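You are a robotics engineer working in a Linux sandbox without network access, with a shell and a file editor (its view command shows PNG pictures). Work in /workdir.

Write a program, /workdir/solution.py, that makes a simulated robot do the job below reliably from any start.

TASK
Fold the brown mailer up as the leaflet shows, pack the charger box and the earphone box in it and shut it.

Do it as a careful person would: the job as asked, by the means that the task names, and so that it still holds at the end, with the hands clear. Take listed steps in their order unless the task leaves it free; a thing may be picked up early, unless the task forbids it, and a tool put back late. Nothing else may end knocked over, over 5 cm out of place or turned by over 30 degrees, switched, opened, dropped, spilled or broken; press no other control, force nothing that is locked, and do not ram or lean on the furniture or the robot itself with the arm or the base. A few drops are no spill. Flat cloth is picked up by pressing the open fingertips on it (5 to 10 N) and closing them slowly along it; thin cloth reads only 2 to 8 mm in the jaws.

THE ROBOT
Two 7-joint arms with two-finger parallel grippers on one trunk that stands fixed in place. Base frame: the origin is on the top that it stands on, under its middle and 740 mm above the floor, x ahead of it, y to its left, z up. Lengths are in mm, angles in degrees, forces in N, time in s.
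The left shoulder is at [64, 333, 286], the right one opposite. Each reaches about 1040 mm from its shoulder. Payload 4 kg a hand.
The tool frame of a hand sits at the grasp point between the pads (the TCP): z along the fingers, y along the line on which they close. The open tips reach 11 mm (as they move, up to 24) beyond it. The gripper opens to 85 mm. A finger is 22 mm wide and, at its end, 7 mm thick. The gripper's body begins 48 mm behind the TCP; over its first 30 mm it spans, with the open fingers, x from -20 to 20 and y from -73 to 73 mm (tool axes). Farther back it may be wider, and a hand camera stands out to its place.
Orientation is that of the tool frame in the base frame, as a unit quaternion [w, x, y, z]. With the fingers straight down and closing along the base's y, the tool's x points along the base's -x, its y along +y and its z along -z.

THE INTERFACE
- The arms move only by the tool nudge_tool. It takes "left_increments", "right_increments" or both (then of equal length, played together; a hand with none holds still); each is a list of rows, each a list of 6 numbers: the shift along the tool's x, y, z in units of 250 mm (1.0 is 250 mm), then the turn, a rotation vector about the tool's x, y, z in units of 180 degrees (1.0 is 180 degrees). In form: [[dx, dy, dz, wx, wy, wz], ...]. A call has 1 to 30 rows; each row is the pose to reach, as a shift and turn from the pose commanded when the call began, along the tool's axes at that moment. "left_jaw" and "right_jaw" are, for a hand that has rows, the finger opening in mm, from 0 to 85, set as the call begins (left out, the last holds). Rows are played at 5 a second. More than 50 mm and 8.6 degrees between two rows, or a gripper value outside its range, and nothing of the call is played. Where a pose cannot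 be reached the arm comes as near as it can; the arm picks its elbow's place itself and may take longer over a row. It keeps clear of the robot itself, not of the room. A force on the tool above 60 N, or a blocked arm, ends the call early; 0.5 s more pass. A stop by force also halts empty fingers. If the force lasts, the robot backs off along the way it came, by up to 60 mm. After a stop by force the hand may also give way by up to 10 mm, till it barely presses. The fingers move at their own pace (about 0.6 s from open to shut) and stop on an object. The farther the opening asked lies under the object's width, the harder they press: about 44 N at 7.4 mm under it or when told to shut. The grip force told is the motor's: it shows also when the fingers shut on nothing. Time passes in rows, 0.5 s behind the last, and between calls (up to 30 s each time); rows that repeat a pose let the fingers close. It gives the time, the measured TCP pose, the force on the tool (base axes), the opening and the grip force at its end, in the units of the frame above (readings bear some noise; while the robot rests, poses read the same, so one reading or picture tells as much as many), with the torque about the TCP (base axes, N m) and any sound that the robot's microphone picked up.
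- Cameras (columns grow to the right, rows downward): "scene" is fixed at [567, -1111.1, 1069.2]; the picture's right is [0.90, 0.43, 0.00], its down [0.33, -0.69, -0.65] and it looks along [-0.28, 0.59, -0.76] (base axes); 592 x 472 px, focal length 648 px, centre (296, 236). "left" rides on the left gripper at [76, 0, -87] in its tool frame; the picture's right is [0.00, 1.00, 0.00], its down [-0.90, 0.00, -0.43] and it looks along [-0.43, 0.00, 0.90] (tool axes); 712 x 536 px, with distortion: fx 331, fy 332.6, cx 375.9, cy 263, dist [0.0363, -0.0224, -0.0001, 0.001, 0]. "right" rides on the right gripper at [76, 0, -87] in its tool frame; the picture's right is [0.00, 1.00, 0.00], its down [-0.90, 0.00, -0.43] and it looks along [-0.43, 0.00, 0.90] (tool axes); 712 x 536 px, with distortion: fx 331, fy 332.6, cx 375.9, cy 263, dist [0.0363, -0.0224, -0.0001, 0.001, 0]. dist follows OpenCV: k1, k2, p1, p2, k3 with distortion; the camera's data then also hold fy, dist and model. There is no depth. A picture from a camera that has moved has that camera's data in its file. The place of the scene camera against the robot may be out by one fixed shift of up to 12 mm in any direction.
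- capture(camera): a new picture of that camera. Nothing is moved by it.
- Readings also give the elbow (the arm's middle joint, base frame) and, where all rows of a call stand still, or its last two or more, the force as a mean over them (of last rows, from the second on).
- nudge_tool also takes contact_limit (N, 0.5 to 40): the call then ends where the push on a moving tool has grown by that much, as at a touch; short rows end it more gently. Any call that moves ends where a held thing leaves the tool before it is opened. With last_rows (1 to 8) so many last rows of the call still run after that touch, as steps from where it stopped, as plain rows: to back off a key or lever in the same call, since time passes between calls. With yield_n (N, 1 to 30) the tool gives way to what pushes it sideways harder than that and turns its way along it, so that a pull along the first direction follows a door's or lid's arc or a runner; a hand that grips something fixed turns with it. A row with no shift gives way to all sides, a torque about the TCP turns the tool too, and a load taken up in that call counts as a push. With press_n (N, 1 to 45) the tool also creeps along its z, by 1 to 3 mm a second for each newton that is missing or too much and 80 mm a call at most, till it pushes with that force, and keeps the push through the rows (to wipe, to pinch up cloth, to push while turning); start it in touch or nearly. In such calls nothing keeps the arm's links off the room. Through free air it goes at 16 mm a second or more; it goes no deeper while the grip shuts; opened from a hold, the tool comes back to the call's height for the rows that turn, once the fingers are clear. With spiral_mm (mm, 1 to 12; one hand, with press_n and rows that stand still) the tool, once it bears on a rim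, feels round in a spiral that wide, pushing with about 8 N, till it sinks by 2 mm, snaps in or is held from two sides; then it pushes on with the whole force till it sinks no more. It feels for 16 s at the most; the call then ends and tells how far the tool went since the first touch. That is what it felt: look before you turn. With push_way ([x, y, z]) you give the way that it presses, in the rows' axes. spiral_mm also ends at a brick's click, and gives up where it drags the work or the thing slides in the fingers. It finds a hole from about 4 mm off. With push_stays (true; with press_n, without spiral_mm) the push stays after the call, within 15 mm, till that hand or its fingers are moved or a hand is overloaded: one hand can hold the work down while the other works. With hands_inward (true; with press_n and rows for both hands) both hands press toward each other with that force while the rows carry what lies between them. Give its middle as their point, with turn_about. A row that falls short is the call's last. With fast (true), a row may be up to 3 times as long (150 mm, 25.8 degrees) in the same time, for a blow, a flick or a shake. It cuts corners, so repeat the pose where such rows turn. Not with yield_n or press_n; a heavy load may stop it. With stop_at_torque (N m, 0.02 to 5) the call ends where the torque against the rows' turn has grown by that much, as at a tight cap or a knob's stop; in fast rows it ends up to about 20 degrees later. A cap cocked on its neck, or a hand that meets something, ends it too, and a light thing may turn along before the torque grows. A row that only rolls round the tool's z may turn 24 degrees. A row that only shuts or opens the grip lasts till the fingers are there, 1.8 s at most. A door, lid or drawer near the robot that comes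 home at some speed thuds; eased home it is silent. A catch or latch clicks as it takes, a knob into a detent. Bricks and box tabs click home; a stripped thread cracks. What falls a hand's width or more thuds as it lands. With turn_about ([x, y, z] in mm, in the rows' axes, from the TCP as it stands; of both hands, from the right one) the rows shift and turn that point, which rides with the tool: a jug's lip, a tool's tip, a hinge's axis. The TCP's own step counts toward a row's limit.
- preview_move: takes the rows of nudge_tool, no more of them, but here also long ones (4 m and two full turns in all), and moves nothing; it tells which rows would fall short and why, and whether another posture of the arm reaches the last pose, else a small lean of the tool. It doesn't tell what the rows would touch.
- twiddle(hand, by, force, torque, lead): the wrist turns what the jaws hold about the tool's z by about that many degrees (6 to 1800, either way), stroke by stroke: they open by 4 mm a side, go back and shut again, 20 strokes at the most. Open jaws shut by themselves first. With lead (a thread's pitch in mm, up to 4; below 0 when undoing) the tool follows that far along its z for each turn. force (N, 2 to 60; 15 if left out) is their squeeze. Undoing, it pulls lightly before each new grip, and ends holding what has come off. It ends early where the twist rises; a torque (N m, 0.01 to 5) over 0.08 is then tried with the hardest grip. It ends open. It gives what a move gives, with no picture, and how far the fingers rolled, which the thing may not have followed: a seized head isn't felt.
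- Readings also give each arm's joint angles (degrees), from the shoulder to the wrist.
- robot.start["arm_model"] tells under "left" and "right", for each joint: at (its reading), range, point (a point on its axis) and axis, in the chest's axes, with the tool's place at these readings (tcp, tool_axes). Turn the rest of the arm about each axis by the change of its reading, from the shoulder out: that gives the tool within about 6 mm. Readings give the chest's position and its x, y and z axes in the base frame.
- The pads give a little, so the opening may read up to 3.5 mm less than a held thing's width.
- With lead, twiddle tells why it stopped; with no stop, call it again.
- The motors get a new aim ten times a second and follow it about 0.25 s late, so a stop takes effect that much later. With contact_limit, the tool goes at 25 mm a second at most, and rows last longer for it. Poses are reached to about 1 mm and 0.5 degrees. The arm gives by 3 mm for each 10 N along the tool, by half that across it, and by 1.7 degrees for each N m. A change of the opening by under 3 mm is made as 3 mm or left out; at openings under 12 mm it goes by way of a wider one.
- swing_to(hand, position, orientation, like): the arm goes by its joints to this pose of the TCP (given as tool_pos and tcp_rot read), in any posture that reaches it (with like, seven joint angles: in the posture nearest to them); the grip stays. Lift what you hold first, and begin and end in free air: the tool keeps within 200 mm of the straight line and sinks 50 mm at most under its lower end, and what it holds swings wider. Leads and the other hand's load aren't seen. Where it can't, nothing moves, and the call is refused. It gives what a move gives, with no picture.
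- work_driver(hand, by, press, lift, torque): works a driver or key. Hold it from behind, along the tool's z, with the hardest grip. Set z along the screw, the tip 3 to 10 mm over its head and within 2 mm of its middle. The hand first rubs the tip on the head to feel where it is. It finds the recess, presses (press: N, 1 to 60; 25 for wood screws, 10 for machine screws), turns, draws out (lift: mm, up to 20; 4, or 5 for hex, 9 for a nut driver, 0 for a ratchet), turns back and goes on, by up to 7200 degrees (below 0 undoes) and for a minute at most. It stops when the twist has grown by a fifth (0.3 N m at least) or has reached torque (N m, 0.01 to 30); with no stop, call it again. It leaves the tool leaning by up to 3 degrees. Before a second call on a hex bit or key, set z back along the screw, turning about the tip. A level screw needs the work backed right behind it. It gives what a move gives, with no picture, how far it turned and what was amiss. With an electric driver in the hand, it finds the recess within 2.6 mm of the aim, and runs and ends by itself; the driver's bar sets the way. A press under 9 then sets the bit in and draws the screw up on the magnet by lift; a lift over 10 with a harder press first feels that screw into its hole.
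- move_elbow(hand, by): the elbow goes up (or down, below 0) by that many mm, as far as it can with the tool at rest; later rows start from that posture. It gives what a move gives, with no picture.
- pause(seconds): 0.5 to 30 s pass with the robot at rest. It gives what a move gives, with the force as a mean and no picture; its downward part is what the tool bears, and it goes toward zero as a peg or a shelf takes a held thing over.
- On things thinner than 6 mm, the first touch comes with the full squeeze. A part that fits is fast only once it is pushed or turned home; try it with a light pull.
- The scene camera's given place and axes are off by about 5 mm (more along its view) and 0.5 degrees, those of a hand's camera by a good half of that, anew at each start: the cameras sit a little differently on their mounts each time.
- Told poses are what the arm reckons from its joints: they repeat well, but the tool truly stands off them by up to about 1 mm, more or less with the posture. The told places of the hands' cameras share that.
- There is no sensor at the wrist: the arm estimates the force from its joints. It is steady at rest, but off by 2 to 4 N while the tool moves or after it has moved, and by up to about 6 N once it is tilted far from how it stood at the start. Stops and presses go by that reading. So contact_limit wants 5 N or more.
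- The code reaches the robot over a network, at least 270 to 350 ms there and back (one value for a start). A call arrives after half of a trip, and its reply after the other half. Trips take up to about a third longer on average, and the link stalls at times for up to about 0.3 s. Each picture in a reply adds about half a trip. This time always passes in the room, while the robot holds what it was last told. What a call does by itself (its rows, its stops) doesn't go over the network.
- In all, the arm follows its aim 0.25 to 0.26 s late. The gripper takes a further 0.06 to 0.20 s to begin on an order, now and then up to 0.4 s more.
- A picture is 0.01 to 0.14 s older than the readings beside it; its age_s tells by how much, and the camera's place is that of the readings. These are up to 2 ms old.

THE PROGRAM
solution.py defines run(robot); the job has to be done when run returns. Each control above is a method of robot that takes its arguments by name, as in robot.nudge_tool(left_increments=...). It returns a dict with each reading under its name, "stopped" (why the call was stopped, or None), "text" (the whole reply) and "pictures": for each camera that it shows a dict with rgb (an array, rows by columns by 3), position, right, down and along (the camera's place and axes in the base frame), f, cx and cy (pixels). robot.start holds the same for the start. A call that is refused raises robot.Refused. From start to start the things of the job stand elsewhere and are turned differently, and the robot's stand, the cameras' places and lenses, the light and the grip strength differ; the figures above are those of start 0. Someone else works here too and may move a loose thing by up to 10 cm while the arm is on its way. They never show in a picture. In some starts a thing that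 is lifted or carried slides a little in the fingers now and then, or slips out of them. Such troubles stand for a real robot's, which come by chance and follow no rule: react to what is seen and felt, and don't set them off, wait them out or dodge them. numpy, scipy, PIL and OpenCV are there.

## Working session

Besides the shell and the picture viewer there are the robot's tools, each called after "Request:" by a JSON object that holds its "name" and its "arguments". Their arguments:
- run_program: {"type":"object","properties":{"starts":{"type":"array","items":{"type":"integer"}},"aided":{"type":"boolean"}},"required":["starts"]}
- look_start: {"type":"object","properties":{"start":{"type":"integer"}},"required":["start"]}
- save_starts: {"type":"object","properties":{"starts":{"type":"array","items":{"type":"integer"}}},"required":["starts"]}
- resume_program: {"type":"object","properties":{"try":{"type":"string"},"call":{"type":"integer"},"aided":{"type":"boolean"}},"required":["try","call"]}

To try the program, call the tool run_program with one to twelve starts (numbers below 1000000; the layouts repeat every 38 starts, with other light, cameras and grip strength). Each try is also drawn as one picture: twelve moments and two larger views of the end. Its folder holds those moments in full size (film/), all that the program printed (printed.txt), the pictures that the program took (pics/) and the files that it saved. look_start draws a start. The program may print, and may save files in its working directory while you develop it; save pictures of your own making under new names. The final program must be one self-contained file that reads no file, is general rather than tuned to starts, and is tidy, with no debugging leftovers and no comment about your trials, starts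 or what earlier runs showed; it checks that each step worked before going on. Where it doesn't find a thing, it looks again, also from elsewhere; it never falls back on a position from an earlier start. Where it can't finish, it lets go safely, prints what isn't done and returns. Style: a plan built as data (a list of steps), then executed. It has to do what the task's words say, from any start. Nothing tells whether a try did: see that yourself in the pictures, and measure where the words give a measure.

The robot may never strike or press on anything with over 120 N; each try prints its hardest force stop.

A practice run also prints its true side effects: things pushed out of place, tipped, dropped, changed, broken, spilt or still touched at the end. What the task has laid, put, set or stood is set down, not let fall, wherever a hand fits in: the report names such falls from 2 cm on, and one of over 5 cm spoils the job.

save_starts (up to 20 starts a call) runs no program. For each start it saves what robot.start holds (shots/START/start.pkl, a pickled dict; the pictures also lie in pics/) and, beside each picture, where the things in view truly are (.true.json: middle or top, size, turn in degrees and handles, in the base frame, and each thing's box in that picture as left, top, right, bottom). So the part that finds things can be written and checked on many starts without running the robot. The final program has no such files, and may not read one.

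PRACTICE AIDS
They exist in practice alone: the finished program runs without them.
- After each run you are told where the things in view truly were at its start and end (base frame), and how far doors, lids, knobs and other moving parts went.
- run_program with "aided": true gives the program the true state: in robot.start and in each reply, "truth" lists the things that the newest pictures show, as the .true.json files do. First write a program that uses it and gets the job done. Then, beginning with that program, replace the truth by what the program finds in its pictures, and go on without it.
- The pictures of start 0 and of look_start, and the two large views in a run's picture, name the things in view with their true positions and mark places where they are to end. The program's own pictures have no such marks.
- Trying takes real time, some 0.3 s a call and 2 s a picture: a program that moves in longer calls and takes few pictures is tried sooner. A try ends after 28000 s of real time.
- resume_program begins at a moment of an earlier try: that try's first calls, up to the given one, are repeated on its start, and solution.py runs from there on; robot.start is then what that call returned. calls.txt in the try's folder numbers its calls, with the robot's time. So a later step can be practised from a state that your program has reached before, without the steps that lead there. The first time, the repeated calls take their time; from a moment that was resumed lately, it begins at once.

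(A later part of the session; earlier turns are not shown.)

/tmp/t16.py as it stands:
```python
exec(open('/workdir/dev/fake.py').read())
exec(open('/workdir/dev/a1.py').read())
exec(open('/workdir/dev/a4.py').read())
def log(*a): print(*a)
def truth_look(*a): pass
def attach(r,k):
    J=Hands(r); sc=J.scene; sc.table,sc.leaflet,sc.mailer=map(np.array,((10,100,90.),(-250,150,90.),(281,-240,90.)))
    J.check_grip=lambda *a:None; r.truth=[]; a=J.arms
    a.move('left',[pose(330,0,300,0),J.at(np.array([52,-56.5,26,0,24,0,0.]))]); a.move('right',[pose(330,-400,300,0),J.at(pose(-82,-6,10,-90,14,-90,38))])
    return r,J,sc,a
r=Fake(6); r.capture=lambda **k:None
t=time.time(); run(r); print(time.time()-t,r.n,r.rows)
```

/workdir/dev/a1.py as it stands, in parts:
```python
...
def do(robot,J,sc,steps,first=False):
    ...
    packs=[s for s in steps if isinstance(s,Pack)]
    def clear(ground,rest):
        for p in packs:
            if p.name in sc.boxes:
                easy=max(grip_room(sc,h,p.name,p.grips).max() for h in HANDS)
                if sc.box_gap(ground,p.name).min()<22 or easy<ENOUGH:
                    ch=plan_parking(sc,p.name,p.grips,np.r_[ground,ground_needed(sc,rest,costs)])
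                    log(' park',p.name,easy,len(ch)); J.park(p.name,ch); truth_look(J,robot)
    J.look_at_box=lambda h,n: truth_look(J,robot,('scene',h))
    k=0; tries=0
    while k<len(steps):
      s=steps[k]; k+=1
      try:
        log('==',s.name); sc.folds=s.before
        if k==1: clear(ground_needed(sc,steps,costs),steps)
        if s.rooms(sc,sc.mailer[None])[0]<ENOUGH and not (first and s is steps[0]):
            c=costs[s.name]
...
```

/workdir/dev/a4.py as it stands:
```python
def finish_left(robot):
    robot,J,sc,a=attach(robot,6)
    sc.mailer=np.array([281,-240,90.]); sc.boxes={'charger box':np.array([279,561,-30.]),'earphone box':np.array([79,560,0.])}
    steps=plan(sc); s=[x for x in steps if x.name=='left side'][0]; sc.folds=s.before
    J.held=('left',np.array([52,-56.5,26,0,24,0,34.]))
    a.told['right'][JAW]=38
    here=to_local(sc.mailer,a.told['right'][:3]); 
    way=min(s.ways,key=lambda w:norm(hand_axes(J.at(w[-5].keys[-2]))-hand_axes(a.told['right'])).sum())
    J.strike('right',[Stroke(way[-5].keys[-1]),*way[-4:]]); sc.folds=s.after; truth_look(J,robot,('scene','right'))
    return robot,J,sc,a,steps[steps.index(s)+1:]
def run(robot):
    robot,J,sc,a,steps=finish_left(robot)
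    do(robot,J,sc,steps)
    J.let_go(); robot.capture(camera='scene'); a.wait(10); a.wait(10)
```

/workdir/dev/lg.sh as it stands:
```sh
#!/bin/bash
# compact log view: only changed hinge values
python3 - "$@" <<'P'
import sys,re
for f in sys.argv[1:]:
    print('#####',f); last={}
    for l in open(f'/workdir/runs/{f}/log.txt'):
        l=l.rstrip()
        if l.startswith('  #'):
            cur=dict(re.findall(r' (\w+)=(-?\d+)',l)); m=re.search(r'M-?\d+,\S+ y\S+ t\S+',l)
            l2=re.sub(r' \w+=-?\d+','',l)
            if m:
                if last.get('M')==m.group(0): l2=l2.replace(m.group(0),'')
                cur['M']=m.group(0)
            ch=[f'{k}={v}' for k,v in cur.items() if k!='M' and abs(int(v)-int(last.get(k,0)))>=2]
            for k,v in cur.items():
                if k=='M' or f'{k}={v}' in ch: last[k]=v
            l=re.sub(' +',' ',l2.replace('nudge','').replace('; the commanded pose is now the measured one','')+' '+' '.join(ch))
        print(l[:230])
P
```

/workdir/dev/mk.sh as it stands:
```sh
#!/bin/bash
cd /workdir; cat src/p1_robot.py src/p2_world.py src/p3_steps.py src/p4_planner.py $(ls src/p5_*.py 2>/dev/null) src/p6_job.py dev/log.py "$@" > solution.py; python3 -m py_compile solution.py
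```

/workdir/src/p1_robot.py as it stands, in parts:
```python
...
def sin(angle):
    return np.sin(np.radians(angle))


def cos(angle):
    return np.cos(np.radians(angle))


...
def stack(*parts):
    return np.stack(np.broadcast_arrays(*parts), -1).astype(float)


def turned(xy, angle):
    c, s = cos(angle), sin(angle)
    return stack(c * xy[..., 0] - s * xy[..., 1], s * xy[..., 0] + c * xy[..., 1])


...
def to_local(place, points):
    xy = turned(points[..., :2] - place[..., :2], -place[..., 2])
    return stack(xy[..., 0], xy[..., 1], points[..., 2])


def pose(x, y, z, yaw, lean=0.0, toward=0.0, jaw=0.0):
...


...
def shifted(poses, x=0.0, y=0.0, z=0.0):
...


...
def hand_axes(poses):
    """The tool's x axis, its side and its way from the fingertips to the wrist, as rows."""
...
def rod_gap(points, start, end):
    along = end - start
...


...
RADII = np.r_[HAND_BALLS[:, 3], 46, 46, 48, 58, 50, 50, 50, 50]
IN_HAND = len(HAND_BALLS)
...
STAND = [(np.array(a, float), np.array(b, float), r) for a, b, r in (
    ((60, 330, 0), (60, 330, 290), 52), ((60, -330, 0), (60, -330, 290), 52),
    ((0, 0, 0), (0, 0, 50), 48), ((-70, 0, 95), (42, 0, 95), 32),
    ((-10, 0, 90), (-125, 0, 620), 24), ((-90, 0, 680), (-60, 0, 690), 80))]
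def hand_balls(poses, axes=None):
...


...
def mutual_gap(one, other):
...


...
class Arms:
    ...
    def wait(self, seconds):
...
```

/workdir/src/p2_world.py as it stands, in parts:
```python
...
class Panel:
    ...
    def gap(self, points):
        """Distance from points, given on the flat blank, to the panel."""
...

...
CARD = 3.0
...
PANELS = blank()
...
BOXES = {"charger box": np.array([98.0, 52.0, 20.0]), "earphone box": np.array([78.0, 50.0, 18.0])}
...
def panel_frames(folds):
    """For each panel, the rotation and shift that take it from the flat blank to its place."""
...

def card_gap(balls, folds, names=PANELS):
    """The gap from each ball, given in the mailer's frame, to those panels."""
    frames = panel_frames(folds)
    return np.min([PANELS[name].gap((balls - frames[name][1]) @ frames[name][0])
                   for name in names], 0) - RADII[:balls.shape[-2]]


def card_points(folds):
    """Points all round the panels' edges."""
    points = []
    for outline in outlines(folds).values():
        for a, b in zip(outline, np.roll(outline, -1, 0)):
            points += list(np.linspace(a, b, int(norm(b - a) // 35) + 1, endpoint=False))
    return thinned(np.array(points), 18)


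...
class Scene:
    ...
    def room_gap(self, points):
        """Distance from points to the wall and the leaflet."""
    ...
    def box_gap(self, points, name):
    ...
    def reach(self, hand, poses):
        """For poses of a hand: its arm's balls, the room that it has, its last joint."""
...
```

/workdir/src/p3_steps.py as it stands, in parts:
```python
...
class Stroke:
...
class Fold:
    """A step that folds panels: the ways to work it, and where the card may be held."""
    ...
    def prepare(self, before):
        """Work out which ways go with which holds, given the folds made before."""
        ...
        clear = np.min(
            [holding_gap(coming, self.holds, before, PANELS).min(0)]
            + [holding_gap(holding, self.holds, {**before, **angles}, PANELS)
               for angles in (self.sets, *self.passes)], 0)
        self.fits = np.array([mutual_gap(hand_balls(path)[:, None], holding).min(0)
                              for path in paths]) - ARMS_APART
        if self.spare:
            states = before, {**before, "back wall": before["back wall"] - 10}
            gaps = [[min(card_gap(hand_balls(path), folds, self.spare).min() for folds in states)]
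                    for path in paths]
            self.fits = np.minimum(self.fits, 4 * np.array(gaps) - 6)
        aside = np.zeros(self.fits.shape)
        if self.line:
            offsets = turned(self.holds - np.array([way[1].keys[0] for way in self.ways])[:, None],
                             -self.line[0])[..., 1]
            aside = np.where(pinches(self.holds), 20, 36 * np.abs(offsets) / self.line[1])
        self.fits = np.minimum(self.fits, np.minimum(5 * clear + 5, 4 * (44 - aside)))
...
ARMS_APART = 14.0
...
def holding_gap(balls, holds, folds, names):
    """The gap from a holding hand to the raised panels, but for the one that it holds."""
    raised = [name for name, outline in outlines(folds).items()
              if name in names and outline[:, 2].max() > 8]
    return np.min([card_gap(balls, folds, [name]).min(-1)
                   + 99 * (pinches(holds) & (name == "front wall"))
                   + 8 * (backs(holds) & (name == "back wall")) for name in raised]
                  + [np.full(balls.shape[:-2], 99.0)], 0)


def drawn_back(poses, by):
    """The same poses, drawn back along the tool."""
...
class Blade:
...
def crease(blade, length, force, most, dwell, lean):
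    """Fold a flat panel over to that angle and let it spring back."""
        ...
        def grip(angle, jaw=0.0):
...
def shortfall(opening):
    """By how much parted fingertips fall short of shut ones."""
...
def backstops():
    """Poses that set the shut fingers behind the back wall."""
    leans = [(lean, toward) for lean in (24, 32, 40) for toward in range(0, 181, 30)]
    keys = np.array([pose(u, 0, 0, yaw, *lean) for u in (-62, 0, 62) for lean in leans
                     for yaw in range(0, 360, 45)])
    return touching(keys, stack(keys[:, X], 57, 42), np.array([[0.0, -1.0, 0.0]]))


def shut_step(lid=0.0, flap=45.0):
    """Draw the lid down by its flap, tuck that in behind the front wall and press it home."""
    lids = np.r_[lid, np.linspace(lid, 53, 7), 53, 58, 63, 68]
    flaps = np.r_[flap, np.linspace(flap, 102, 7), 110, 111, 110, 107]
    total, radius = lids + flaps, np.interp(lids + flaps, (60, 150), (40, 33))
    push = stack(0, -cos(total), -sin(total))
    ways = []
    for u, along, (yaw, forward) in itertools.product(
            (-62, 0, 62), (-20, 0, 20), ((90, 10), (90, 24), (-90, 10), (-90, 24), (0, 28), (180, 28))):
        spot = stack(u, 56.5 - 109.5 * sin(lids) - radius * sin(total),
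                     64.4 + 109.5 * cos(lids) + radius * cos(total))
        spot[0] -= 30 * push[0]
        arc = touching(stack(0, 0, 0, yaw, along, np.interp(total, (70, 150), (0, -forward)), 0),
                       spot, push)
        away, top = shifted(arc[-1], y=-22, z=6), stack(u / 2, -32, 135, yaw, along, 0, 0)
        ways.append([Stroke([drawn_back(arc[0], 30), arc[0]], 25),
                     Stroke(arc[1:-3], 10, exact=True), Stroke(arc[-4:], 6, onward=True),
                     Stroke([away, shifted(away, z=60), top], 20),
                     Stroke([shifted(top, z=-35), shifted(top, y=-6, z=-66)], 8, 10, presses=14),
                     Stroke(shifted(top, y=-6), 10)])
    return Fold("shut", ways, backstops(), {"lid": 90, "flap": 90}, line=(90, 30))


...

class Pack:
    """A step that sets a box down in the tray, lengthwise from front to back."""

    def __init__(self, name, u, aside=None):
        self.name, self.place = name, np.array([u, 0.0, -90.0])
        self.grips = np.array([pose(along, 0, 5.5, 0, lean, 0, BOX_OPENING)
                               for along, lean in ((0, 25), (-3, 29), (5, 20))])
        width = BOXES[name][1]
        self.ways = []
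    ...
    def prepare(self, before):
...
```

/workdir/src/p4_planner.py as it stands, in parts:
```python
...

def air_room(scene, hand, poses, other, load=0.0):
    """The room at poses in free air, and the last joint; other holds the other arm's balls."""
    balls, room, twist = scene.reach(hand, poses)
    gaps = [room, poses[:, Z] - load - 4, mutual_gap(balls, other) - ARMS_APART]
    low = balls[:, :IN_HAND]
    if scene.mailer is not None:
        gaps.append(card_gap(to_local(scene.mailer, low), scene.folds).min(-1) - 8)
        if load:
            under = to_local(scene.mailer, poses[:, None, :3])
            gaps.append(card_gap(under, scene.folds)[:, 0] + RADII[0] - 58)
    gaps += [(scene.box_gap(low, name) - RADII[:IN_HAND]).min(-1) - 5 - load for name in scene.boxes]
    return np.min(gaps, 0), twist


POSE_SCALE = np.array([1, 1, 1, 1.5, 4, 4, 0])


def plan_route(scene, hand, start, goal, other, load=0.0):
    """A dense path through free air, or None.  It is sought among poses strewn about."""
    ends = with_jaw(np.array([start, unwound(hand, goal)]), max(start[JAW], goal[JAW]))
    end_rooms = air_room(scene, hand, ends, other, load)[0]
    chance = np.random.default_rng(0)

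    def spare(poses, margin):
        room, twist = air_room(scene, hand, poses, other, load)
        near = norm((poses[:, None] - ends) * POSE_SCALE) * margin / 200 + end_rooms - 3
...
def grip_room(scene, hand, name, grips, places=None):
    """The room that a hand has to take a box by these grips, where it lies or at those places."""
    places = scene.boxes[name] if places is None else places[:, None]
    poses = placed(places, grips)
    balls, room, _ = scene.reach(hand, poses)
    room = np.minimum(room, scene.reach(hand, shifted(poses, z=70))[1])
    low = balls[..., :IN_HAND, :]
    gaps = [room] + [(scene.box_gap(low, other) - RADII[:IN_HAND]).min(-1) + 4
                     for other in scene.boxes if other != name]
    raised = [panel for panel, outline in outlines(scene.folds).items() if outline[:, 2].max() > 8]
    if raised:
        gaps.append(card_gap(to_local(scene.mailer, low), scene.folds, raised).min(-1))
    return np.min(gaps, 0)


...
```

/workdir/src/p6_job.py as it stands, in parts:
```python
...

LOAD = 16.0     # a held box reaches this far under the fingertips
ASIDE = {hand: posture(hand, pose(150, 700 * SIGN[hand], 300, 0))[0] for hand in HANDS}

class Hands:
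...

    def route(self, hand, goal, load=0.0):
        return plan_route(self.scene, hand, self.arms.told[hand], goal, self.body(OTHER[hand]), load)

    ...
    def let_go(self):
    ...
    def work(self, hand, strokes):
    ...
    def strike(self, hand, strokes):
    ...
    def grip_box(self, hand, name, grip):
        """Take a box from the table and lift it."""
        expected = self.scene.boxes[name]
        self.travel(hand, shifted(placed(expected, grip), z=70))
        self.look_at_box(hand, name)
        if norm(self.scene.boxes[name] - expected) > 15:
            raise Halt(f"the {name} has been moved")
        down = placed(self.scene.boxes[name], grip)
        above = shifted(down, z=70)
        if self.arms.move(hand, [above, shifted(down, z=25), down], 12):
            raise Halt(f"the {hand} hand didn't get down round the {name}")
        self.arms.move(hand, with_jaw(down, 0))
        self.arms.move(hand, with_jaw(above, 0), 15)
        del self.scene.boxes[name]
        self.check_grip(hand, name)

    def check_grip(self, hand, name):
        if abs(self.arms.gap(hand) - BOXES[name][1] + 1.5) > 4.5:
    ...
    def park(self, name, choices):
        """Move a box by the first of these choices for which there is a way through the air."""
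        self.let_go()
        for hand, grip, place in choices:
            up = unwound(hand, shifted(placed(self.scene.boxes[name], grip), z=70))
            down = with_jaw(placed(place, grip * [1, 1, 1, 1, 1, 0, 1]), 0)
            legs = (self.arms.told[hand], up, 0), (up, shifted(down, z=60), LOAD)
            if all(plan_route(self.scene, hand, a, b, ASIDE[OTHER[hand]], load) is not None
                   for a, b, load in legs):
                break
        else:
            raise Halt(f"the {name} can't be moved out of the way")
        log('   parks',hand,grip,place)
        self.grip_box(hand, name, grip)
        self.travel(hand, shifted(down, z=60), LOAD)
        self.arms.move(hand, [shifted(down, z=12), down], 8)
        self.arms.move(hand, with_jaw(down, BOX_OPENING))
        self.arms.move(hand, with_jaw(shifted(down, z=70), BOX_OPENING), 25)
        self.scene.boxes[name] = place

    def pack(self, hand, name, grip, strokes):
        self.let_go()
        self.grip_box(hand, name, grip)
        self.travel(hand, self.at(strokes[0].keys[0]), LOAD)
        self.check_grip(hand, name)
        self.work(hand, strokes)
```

View /workdir/runs/039_start6/film.png

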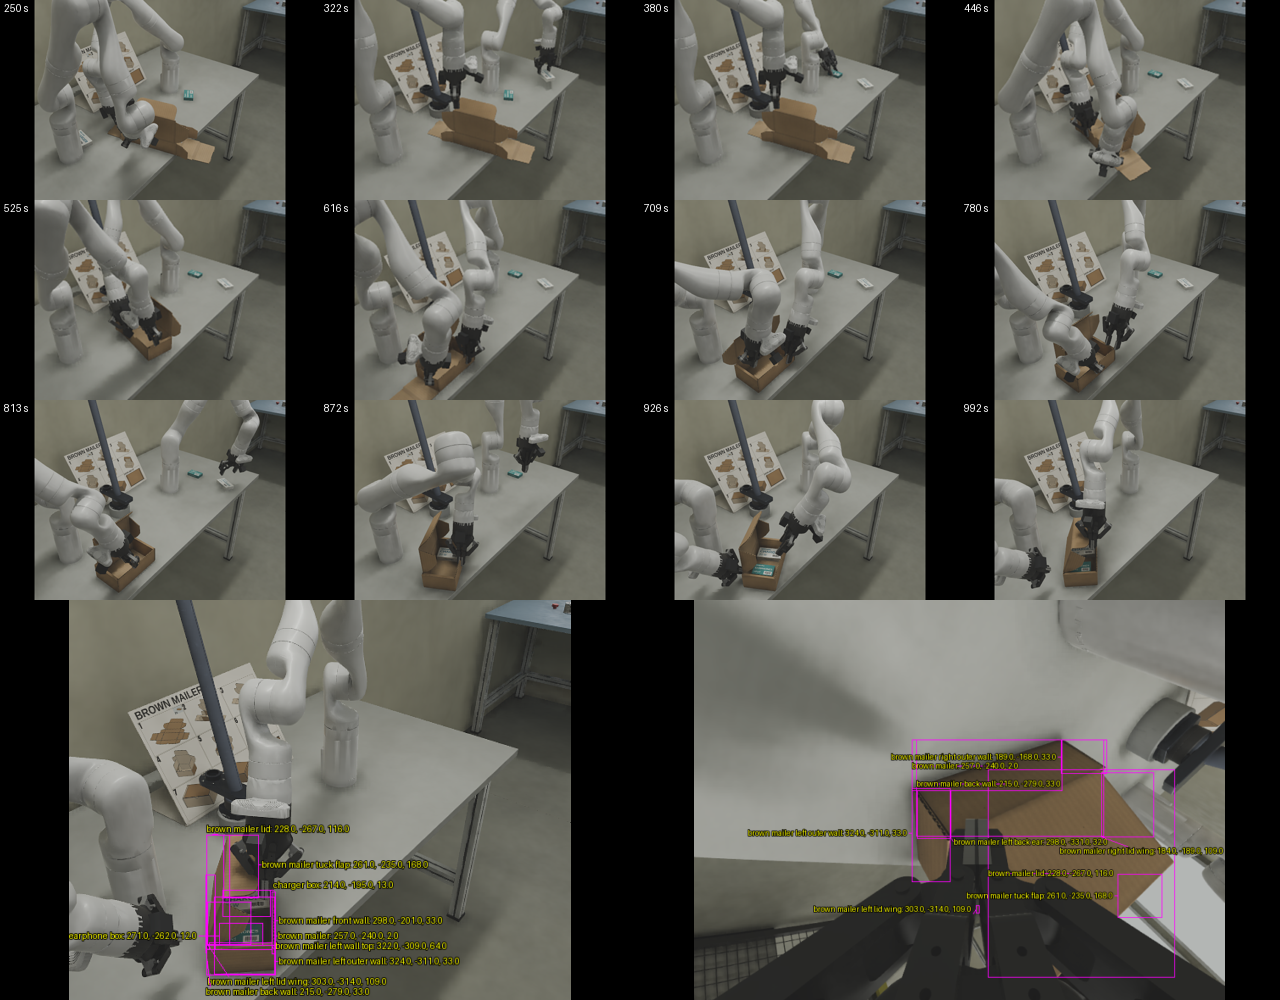

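```bash
cd /workdir; python3 - <<'E'
s=open('src/p2_world.py').read()
old=s[s.index("def card_gap"):s.index("def card_points")]
s=s.replace(old,'''def card_gap(points, folds, names=PANELS):
    """The distance from points, given in the mailer's frame, to those panels."""
    frames = panel_frames(folds)
    return np.min([PANELS[name].gap((points - frames[name][1]) @ frames[name][0])
                   for name in names], 0)


def hand_gap(balls, folds, names=PANELS):
    """The gap from a hand's balls, given in the mailer's frame, to those panels."""
    return (card_gap(balls, folds, names) - RADII[:IN_HAND]).min(-1)


''')
open('src/p2_world.py','w').write(s)

s=open('src/p3_steps.py').read()
s=s.replace("min(card_gap(hand_balls(path), folds, self.spare).min() for","min(hand_gap(hand_balls(path), folds, self.spare).min() for")
s=s.replace("card_gap(balls, folds, [name]).min(-1)\n","hand_gap(balls, folds, [name])\n")
old=s[s.index("def shut_step"):s.index("BOX_OPENING")]
s=s.replace(old,'''def on_lid(lid, radius):
    """The v and z of the lid's outer face at that distance from its crease."""
    return stack(56.5 - radius * sin(lid) + CARD / 2 * cos(lid),
                 64.4 + radius * cos(lid) + CARD / 2 * sin(lid))


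def shut_step(lid=0.0, flap=45.0):
    """Set the fingers astride the lid and its flap, tuck that in and press the lid home."""
    opening = 60.0
    lids = np.r_[lid, np.linspace(lid, 54, 7), 59, 66]
    total = lids + np.r_[flap, np.interp(range(7), (0, 1, 3, 6), (flap, 66, 90, 115)), 115, 113]
    outer = stack(cos(total), sin(total))
    front = (on_lid(lids, 109.5) - CARD / 2 * stack(cos(lids), sin(lids))
             + 41 * turned(outer, 90) + CARD / 2 * outer)
    front[0] += 30 * outer[0]
    under = ((on_lid(lids, 0) - front) * stack(cos(lids), sin(lids))).sum(-1)
    lean = np.maximum(lids - np.degrees(np.arccos(np.clip(under / opening, -1, 1))), -8)
    rear = np.r_[front + opening * stack(cos(lean), sin(lean)),
                 on_lid(np.array([69, 75, 83, 91.5]), np.array([70, 80, 80, 80]))]
    lean = np.r_[lean, 6, 4, 2, 0]
    middle = rear - opening / 2 * stack(cos(lean), sin(lean))
    ways = []
    for u, along, yaw in itertools.product((-40, 0, 40), (-14, 0, 14), (0, 180)):
        keys = stack(u, middle[:, 0], middle[:, 1] + 11 * abs(sin(along)), yaw, along, -lean, opening)
        keys = drawn_back(keys, -shortfall(opening))
        ways.append([Stroke([drawn_back(keys[0], 30), keys[0]], 25), Stroke(keys[1:-6], 10),
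                     Stroke(keys[-6:], 7, 15, exact=True), Stroke(shifted(keys[-1], y=-20, z=75), 10)])
    return Fold("shut", ways, backstops(), {"lid": 90, "flap": 90}, line=(90, 30))


''')
s=s.replace('''    leans = [(lean, toward) for lean in (24, 32, 40) for toward in range(0, 181, 30)]
    keys = np.array([pose(u, 0, 0, yaw, *lean) for u in (-62, 0, 62) for lean in leans
                     for yaw in range(0, 360, 45)])''','''    leans = [(lean, toward) for lean in (26, 38) for toward in range(30, 151, 30)]
    keys = np.array([pose(u, 0, 0, yaw, *lean) for u in (-50, 0, 50) for lean in leans
                     for yaw in range(0, 360, 45)])''')
s=s.replace('''class Pack:''','''LOAD_RADIUS = 11.0


def load_of(name, grip):
    """Points all round a held box, along the hand's axes."""
    half = BOXES[name] / 2 - [7, 7, 0]
    points = np.array([(x, y, 1) for x in np.linspace(-1, 1, 5) for y in (-1, 0, 1)]) * half
    return (points - grip[:3]) @ hand_axes(grip).T


class Pack:''')
open('src/p3_steps.py','w').write(s)

s=open('src/p4_planner.py').read()
old=s[s.index("def air_room"):s.index("POSE_SCALE")]
s=s.replace(old,'''def air_room(scene, hand, poses, other, load=None):
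    """The room at poses in free air, and the last joint; other holds the other arm's balls."""
    balls, room, twist = scene.reach(hand, poses)
    gaps = [room, poses[:, Z] - 4, mutual_gap(balls, other) - ARMS_APART]
    low, radii = balls[:, :IN_HAND], RADII[:IN_HAND]
    if load is not None:
        held = poses[:, None, :3] + load @ hand_axes(poses)
        gaps += [(gap - LOAD_RADIUS - 8).min(-1) for gap in (
            held[..., 2], scene.room_gap(held), *(rod_gap(held, a, b) - r for a, b, r in STAND))]
        low, radii = np.concatenate([low, held], 1), np.r_[radii, [LOAD_RADIUS] * len(load)]
    if scene.mailer is not None:
        gaps.append((card_gap(to_local(scene.mailer, low), scene.folds) - radii).min(-1) - 8)
    gaps += [(scene.box_gap(low, name) - radii).min(-1) - 5 for name in scene.boxes]
    return np.min(gaps, 0), twist


''')
s=s.replace("def plan_route(scene, hand, start, goal, other, load=0.0)","def plan_route(scene, hand, start, goal, other, load=None)")
s=s.replace("gaps.append(card_gap(to_local(scene.mailer, low), scene.folds, raised).min(-1))","gaps.append(hand_gap(to_local(scene.mailer, low), scene.folds, raised))")
open('src/p4_planner.py','w').write(s)

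s=open('src/p6_job.py').read()
s=s.replace("LOAD = 16.0     # a held box reaches this far under the fingertips\n","").replace("load=0.0","load=None")
s=s.replace("(self.arms.told[hand], up, 0), (up, shifted(down, z=60), LOAD)","(self.arms.told[hand], up, None), (up, shifted(down, z=60), load_of(name, grip))")
s=s.replace("            if all(plan_route(self.scene, hand, a, b, ASIDE","            others = replace(self.scene, boxes={k: v for k, v in self.scene.boxes.items() if k != name})\n            if all(plan_route(others, hand, a, b, ASIDE")
s=s.replace("shifted(down, z=60), LOAD)","shifted(down, z=60), load_of(name, grip))").replace("keys[0]), LOAD)","keys[0]), load_of(name, grip))")
s=s.replace('''        self.check_grip(hand, name)
        self.work(hand, strokes)''','''        self.check_grip(hand, name)
        self.look_at_box(hand, name)
        self.strike(hand, strokes)''')
open('src/p6_job.py','w').write(s)
E
grep -n "card_gap\|LOAD" src/*.py | cut -c1-140
cat > /tmp/t17.py <<'E'
exec(open('/workdir/dev/fake.py').read())
exec(open('/workdir/dev/a1.py').read())
s=shut_step(); w=s.ways[8]
for st in w: print(st.keys)
f={n:90. for n in PANELS}; f.update(floor=0,lid=0,flap=45)
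t=time.time(); s.prepare(f); print(len(s.ways),len(s.holds),time.time()-t,(s.fits>0).sum())
E
python3 /tmp/t17.py
```

```text
src/p2_world.py:82:def card_gap(points, folds, names=PANELS):
src/p2_world.py:91:    return (card_gap(balls, folds, names) - RADII[:IN_HAND]).min(-1)
src/p3_steps.py:395:LOAD_RADIUS = 11.0
src/p4_planner.py:191:        gaps += [(gap - LOAD_RADIUS - 8).min(-1) for gap in (
src/p4_planner.py:193:        low, radii = np.concatenate([low, held], 1), np.r_[radii, [LOAD_RADIUS] * len(load)]
src/p4_planner.py:195:        gaps.append((card_gap(to_local(scene.mailer, low), scene.folds) - radii).min(-1) - 8)
[[  0.   82.8 244.7   0.    0.    8.   60. ]
 [ -0.   78.6 215.    0.    0.    8.   60. ]]
[[ -0.   57.4 193.8   0.    0.    8.   60. ]
 [ -0.   29.  174.5   0.    0.    8.   60. ]
 [ -0.   10.6 155.6   0.    0.    8.   60. ]
 [ -0.   -1.6 134.5   0.    0.    8.   60. ]
 [ -0.   -9.4 115.3   0.    0.    8.   60. ]
 [ -0.  -11.9  99.6   0.    0.    1.6  60. ]
 [ -0.  -11.   85.4   0.    0.   -4.9  60. ]]
[[ -0.  -12.5  79.4   0.    0.   -9.9  60. ]
 [ -0.  -15.3  71.3   0.    0.  -17.6  60. ]
 [ -0.  -37.5  81.7   0.    0.   -6.   60. ]
 [ -0.  -49.9  78.4   0.    0.   -4.   60. ]
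 [ -0.  -52.5  68.6   0.    0.   -2.   60. ]
 [  0.  -53.5  57.8   0.    0.   -0.   60. ]]
[[  0.  -73.5 132.8   0.    0.    0.   60. ]]
18 44 0.6061656475067139 260
```

```bash
cd /workdir; python3 - <<'E'
s=open('dev/a4.py').read()
s=s[:s.index('def run')]+'''def run(robot):
    robot,J,sc,a,steps=finish_left(robot)
    do(robot,J,sc,steps)
    for k in range(2):
        truth_look(J,robot,('scene','left','right'))
        now={x['name'][13:]:x['now'] for x in robot.truth if 'now' in x}
        if now.get('lid',90)>75: break
        s=shut_step(now['lid'],now['tuck flap']); s.prepare({**steps[-1].before,'lid':now['lid'],'flap':now['tuck flap']})
        do(robot,J,sc,[s])
    J.let_go(); robot.capture(camera='scene'); a.wait(5); a.wait(10)
'''
open('dev/a4.py','w').write(s)
s=open('dev/a1.py').read()
s=s.replace("J.look_at_box=lambda h,n: truth_look(J,robot,('scene',h))","""def lab(h,n):
        keep=set(sc.boxes); truth_look(J,robot,('scene',h))
        for x in set(sc.boxes)-keep: del sc.boxes[x]
    J.look_at_box=lab""")
open('dev/a1.py','w').write(s)
E
python3 /tmp/t16.py; dev/mk.sh dev/a0.py dev/a1.py dev/a4.py
```

```text
== left wing
 room 40.1 right hold [ 52.  -56.5  26.    0.   24.    0.   34. ] way [-135.9  105.   116.   180.   -38.     0.     0. ]
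 work
== right wing
 room 20.2 left hold [  0.  -56.5  26.  180.  -24.   -0.   34. ] way [135.9 105.  116.    0.   30.    0.    0. ]
 work
== charger box
 room [[  10.7    0.8   19.4]
 [-165.4 -163.2 -171.7]]
 work
 room box earphone box [800. 202.   0.] -90.0
== earphone box
 drag right [  0.  -56.5  26.    0.   24.    0.   34. ] [ 240. -120.   60.]
 room [[  27.2   14.1   18.7]
 [-181.2 -184.4 -180.7]]
 work
== shut
 room 23.5 right hold [  0.   68.4  42.   90.  -19.   32.9   0. ] way [ 41.5  57.4 196.6   0.  -14.    8.   60. ]
 work
   short -0.0
39.53416347503662 71 573
```

Request:
{"name": "resume_program", "arguments": {"try": "038_start6", "call": 273, "aided": true}}

```text
start 6: the program ran to its end; ended at 970 s after 116 calls; force stops 0; side effects: none; picture: runs/040_start6/film.png
truly, at the start (base frame, mm): brown mailer middle [224.0, 64.0, 2.0], turned 57.0 degrees; charger box middle [18.0, -229.0, 10.0], turned 14.0 degrees; brown mailer inside top [221.0, 67.0, 3.0], turned 57.0 degrees; earphone box middle [182.0, 334.0, 9.0], turned 122.0 degrees; brown mailer right inner wall middle [332.0, 231.0, 2.0], turned to 0.0 degrees (shut 90.0, open 0.0); brown mailer right wall top middle [314.0, 203.0, 2.0], turned to 0.0 degrees (shut 90.0, open 0.0); brown mailer right outer wall middle [295.0, 173.0, 2.0], turned to -0.0 degrees (shut 90.0, open 0.0); brown mailer front wall middle [297.0, 17.0, 2.0], turned to 0.0 degrees (shut 90.0, open 0.0); brown mailer right front ear middle [362.0, 118.0, 2.0], turned to -0.0 degrees (shut 90.0, open 0.0); brown mailer right back ear middle [216.0, 212.0, 2.0], turned to 0.0 degrees (shut 90.0, open 0.0); brown mailer left front ear middle [231.0, -83.0, 2.0], turned to -0.0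 degrees (shut 90.0, open 0.0); brown mailer left outer wall middle [153.0, -45.0, 2.0], turned to -0.0 degrees (shut 90.0, open 0.0); brown mailer right lid wing middle [137.0, 252.0, 2.0], turned to 0.0 degrees (shut 90.0, open 0.0); brown mailer left wall top middle [134.0, -74.0, 2.0], turned to 0.0 degrees (shut 90.0, open 0.0); brown mailer back wall middle [150.0, 112.0, 2.0], turned to -0.0 degrees (shut 90.0, open 0.0); brown mailer left inner wall middle [115.0, -103.0, 2.0], turned to 0.0 degrees (shut 90.0, open 0.0)
truly, at the end (base frame, mm): brown mailer middle [255.0, -127.0, 2.0], turned 59.0 degrees; brown mailer back wall middle [208.0, -98.0, 33.0], turned to 91.1 degrees (shut 90.0, open 0.0); brown mailer lid middle [255.0, -127.0, 62.0], turned to 91.3 degrees (shut 90.0, open 0.0); brown mailer right wall top middle [305.0, -46.0, 64.0], turned to 92.9 degrees (shut 90.0, open 0.0); brown mailer front wall middle [304.0, -157.0, 33.0], turned to 89.3 degrees (shut 90.0, open 0.0); brown mailer tuck flap middle [302.0, -155.0, 32.0], turned to 88.3 degrees (shut 90.0, open 0.0); brown mailer right front ear middle [332.0, -63.0, 32.0], turned to 89.5 degrees (shut 90.0, open 0.0); brown mailer right lid wing middle [300.0, -53.0, 39.0], turned to 90.1 degrees (shut 90.0, open 0.0); brown mailer left back ear middle [180.0, -193.0, 31.0], turned to 89.5 degrees (shut 90.0, open 0.0); brown mailer right inner wall middle [303.0, -49.0, 33.0], turned to 86.4 degrees (shut 90.0, open 0.0); brown mailer right outer wall middle [307.0, -43.0, 33.0], turned to 89.6 degrees (shut 90.0, open 0.0); brown mailer left wall top middle [206.0, -209.0, 64.0], turned to 92.9 degrees (shut 90.0, open 0.0); brown mailer left lid wing middle [210.0, -200.0, 39.0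], turned to 92.3 degrees (shut 90.0, open 0.0); brown mailer left inner wall middle [208.0, -205.0, 33.0], turned to 86.4 degrees (shut 90.0, open 0.0); brown mailer left outer wall middle [204.0, -212.0, 33.0], turned to 89.6 degrees (shut 90.0, open 0.0); brown mailer left front ear middle [233.0, -225.0, 32.0], turned to 89.5 degrees (shut 90.0, open 0.0)
truly, parts that move: brown mailer right inner wall turns from 90 (shut) to 0 (open) degrees: 0 at the start, 0 to 86.4 on the way, 86.4 at the end; brown mailer right wall top turns from 90 (shut) to 0 (open) degrees: 0 at the start, 0 to 93.2 on the way, 92.9 at the end; brown mailer right outer wall turns from 90 (shut) to 0 (open) degrees: -0 at the start, -0 to 89.6 on the way, 89.6 at the end; brown mailer front wall turns from 90 (shut) to 0 (open) degrees: 0 at the start, 0 to 90.3 on the way, 89.3 at the end; brown mailer right front ear turns from 90 (shut) to 0 (open) degrees: -0 at the start, -0 to 89.5 on the way, 89.5 at the end; brown mailer right back ear turns from 90 (shut) to 0 (open) degrees: 0 at the start, 0 to 89.5 on the way, 89.5 at the end; brown mailer left front ear turns from 90 (shut) to 0 (open) degrees: -0 at the start, -0 to 90 on the way, 89.5 at the end; brown mailer left outer wall turns from 90 (shut) to 0 (open) degrees: -0 at the start, -0 to 90.4 on the way, 89.6 at the end
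```

```bash
cd /workdir; dev/lg.sh 040_start6 | grep -v move_ | sed 's/ g0.0//; s/lag\[/[/' | cut -c1-170 | sed -n '/== charger/,$p'
```

```text
== charger box
 room [[  10.7    0.8   19.4]
 [-165.4 -163.2 -171.7]]
 work
 #41 790s R1 g34.1 l[0 0 -1] r[0 -1 0] Lbe=89
 #42 792s R6 g34.1 l[0 0 -1] r[0 0 -1] 
 #43 796s L15 g74.4 l[-2 1 1] r[0 0 -1] [ 1.4 -0.3 0.1] 
 #46 800s L8 g74.4 l[-2 2 0] r[0 0 -1] 
 #47 801s L1 g51.9 l[-2 2 0] r[0 0 -1] 
 #48 803s L5 g51.9 l[0 1 0] r[0 0 -1] 
 #49 806s R6 g34.1 l[0 0 0] r[0 0 -1] 
 #51 812s L19 g51.9 l[0 1 0] r[0 -1 0] [ 2.8 0.5 -0.2] 
 #54 815s L5 g51.9 l[0 2 0] r[0 -1 0] 
 #55 819s L14 g51.9 l[2 3 3] r[0 -1 0] M280,-240,2 y90 t0 
 #56 820s L1 g60.1 l[0 2 0] r[0 -1 0] 
 #57 822s L3 g60.1 l[0 2 0] r[0 -1 0] 
 #58 826s L15 l[0 4 1] r[0 -1 0] 
 #59 828s L7 l[0 0 0] r[0 -1 0] 
 room box charger box [46.  5.  0.] -87.0
 room box earphone box [800. 201.   0.] -90.0
== earphone box
 drag right [  0.  -56.5  26.    0.   24.    0.   34. ] [ 240. -120.   60.]
 #62 838s L10 l[1 1 -2] r[0 -1 0] 
 #63 843s R19 g34.1 l[1 1 -2] r[0 -1 1] 
 #64 845s R6 g34.1 l[1 1 -2] r[0 -1 1] 
 #66 848s R5 g34.1 l[1 1 -2] r[-1 -1 1] 
 #67 850s R1 g2.9 l[1 1 -2] r[0 -1 1] 
 #68 852s L6 l[-1 1 -1] r[0 -1 1] 
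 #69 854s R7 g2.9 l[-1 0 -1] r[0 -1 0] M241,-119,2 y60 t0 
 room [[  26.9   13.8   18.7]
 [-181.2 -184.4 -180.7]]
 work
 #74 857s R1 g34.1 l[-1 0 -1] r[0 -2 0] M241,-120,2 y60 t0 
 #75 859s R6 g34.1 l[-1 0 -1] r[0 -2 -1] 
 #76 864s L12 g74.4 l[-1 0 0] r[0 -2 -1] 
 #80 870s L8 g74.4 l[0 0 1] r[0 -2 -1] 
 #81 872s L1 g48.8 l[0 0 3] r[0 -2 -1] 
 #82 874s L5 g48.8 l[-2 1 -1] r[0 -2 -1] [1.3 0.6 0.1] 
 #83 878s R11 g34.1 l[-2 2 -1] r[0 -1 -1] [0.9 0.8 0.9] 
 #85 888s L28 g48.8 l[-1 2 0] r[0 0 -1] [1.8 0.8 1.5] 
 #88 891s L5 g48.8 l[0 2 0] r[0 0 -1] 
 #89 894s L14 g48.8 l[0 0 3] r[0 0 -1] 
 #90 896s L1 g57.6 l[0 1 0] r[0 0 -1] 
 #91 897s L3 g57.6 l[0 0 -1] r[0 0 -1] 
 #92 899s L7 g57.6 l[0 2 0] r[0 0 -1] 
 room box charger box [45.  4. -0.] -87.0
 room box earphone box [-25.    5.2  -0. ] -90.0
== shut
 room 23.5 right hold [  0.   68.4  42.   90.  -19.   32.9   0. ] way [ 41.5  57.4 196.6   0.  -14.    8.   60. ]
 #95 906s L19 l[1 1 -1] r[0 0 -1] 
 #96 908s L8 l[2 3 0] r[0 0 -1] M240,-120,2 y60 t0 left hand out of reach, approached as far as the arm can: row 8 (row 8: the arm would meet the robot's body; short by 9
 #98 912s L6 l[0 1 0] r[0 -1 -1] M241,-120,2 y60 t0 
 work
 #101 917s R12 g60.1 l[0 1 0] r[0 -2 0] [-0.8 -0.8 2.5] 
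 #102 918s R3 g60.1 l[0 1 0] r[-1 -1 0] 
 #103 925s R20 g60.5 l[-1 2 0] r[3 -2 2] M239,-119,2 y62 t0 [-1.4 1. -1.1] Lid=55 T=108
 #104 929s R13 g60.1 l[0 2 0] r[0 0 1] M256,-127,2 y59 t0 Lid=90 T=88
   short 0.7
 #105 930s R1 g60.1 l[0 2 0] r[0 0 2] 
   short 0.2
 #106 946s pause l[0 2 0] r[0 0 1] M255,-127,2 y59 t0 
 #107 948s R8 g60.1 l[0 2 0] r[0 -1 -2] 
 #113 952s L6 l[1 2 -3] r[0 -1 -1] 
 #115 959s pause l[1 2 -4] r[0 -1 -1] 
```

View /workdir/runs/040_start6/film.png

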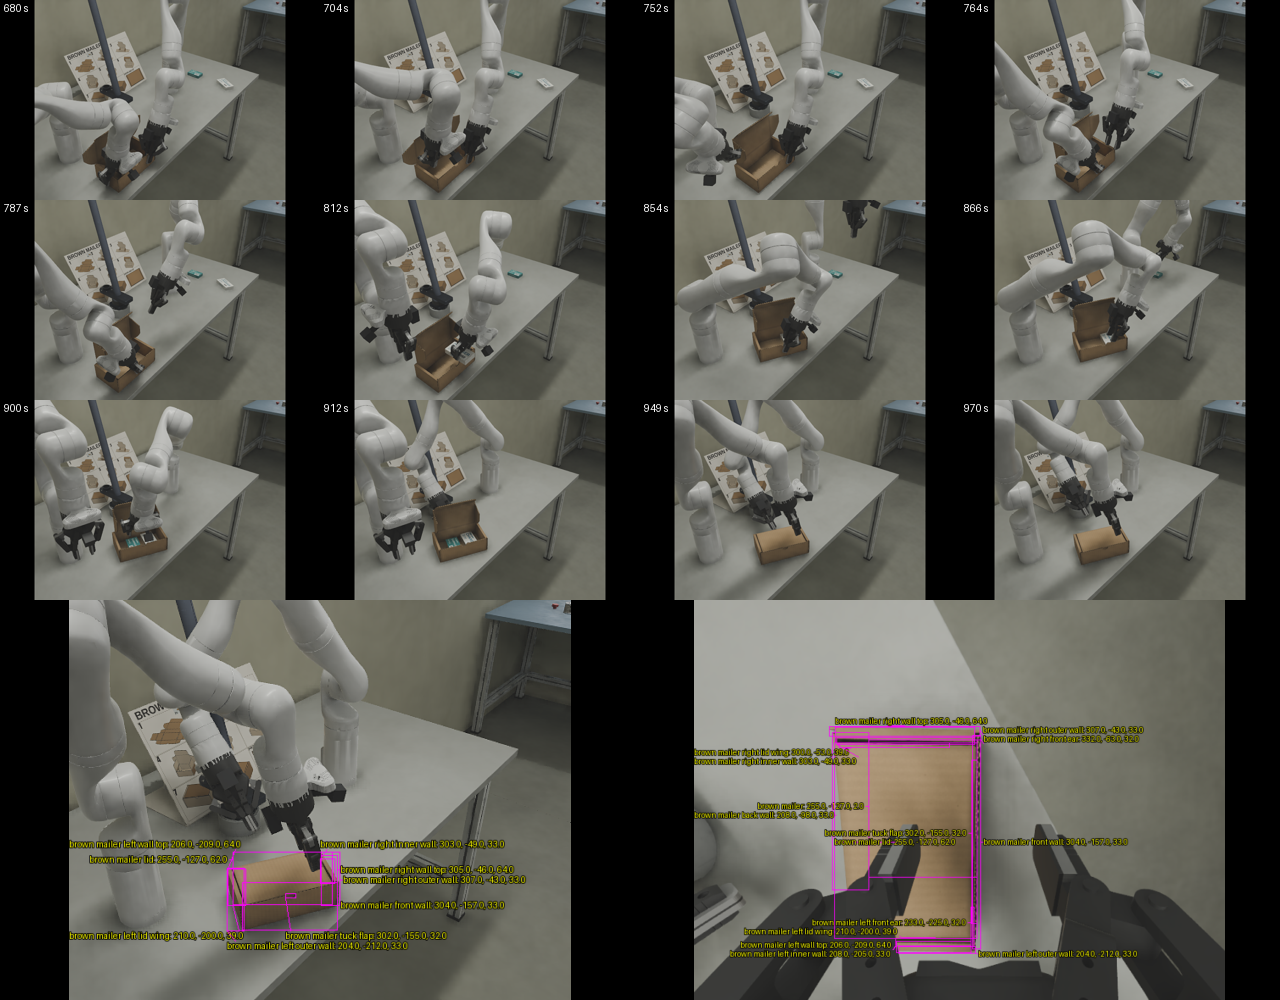

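```bash
cd /workdir; cp -r src /tmp/src_040
python3 - <<'E'
from PIL import Image
W=Image.new('RGB',(296*7,236*6))
for k in range(38):
    W.paste(Image.open(f'/workdir/shots/{k}/pics/000_scene.png').convert('RGB').resize((296,236)),(296*(k%7),236*(k//7)))
W.save('/tmp/v.png')
E
cat dev/vis0.py; cat shots/6/pics/000_left.json; ls shots/6/pics; ls runs/012_start2/pics | head -40
```

```text
import numpy as np, cv2, json
def loadpic(path):
    d=json.load(open(path[:-4]+'.json')); d={k:(np.array(v) if isinstance(v,list) else v) for k,v in d.items()}
    d['rgb']=cv2.imread(path)[:,:,::-1].copy(); return d
def project(c,P):
    d=P-c['position']; z=d@c['along']; x=d@c['right']/z; y=d@c['down']/z
    if 'dist' in c:
        k1,k2,p1,p2,k3=c['dist']; r2=np.minimum(x*x+y*y,2.2); g=1+k1*r2+k2*r2*r2+k3*r2**3
        x,y=x*g+2*p1*x*y+p2*(r2+2*x*x), y*g+p1*(r2+2*y*y)+2*p2*x*y
    return np.stack([c['cx']+c['f']*x,c['cy']+c.get('fy',c['f'])*y],-1),z
def ortho(c,org,ex,ey,xr,yr,res):
    X,Y=np.meshgrid(np.arange(*xr,res),np.arange(yr[1],yr[0],-res))
    P=org+X[...,None]*ex+Y[...,None]*ey
    uv,z=project(c,P); uv[z<1]=-10
    return cv2.remap(c['rgb'],uv[...,0].astype('f4'),uv[...,1].astype('f4'),cv2.INTER_CUBIC)
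{"position": [355.4, 328.2, 346.2], "right": [0.0004, 1.0, 0.0002], "down": [0.9018, -0.0005, 0.4322], "along": [0.4322, -0.0, -0.9018], "f": 331.0, "cx": 375.9, "cy": 263.0, "fy": 332.6, "dist": [0.0363, -0.0224, -0.0001, 0.001, 0], "model": "radial", "age_s": 0.031}000_left.json
000_left.png
000_left.true.json
000_right.json
000_right.png
000_right.true.json
000_scene.json
000_scene.png
000_scene.true.json
000_left.json
000_left.png
000_right.json
000_right.png
000_scene.json
000_scene.png
005_left.json
005_left.png
006_right.json
006_right.png
009_left.json
009_left.png
010_right.json
010_right.png
013_left.json
013_left.png
014_right.json
014_right.png
015_scene.json
015_scene.png
```

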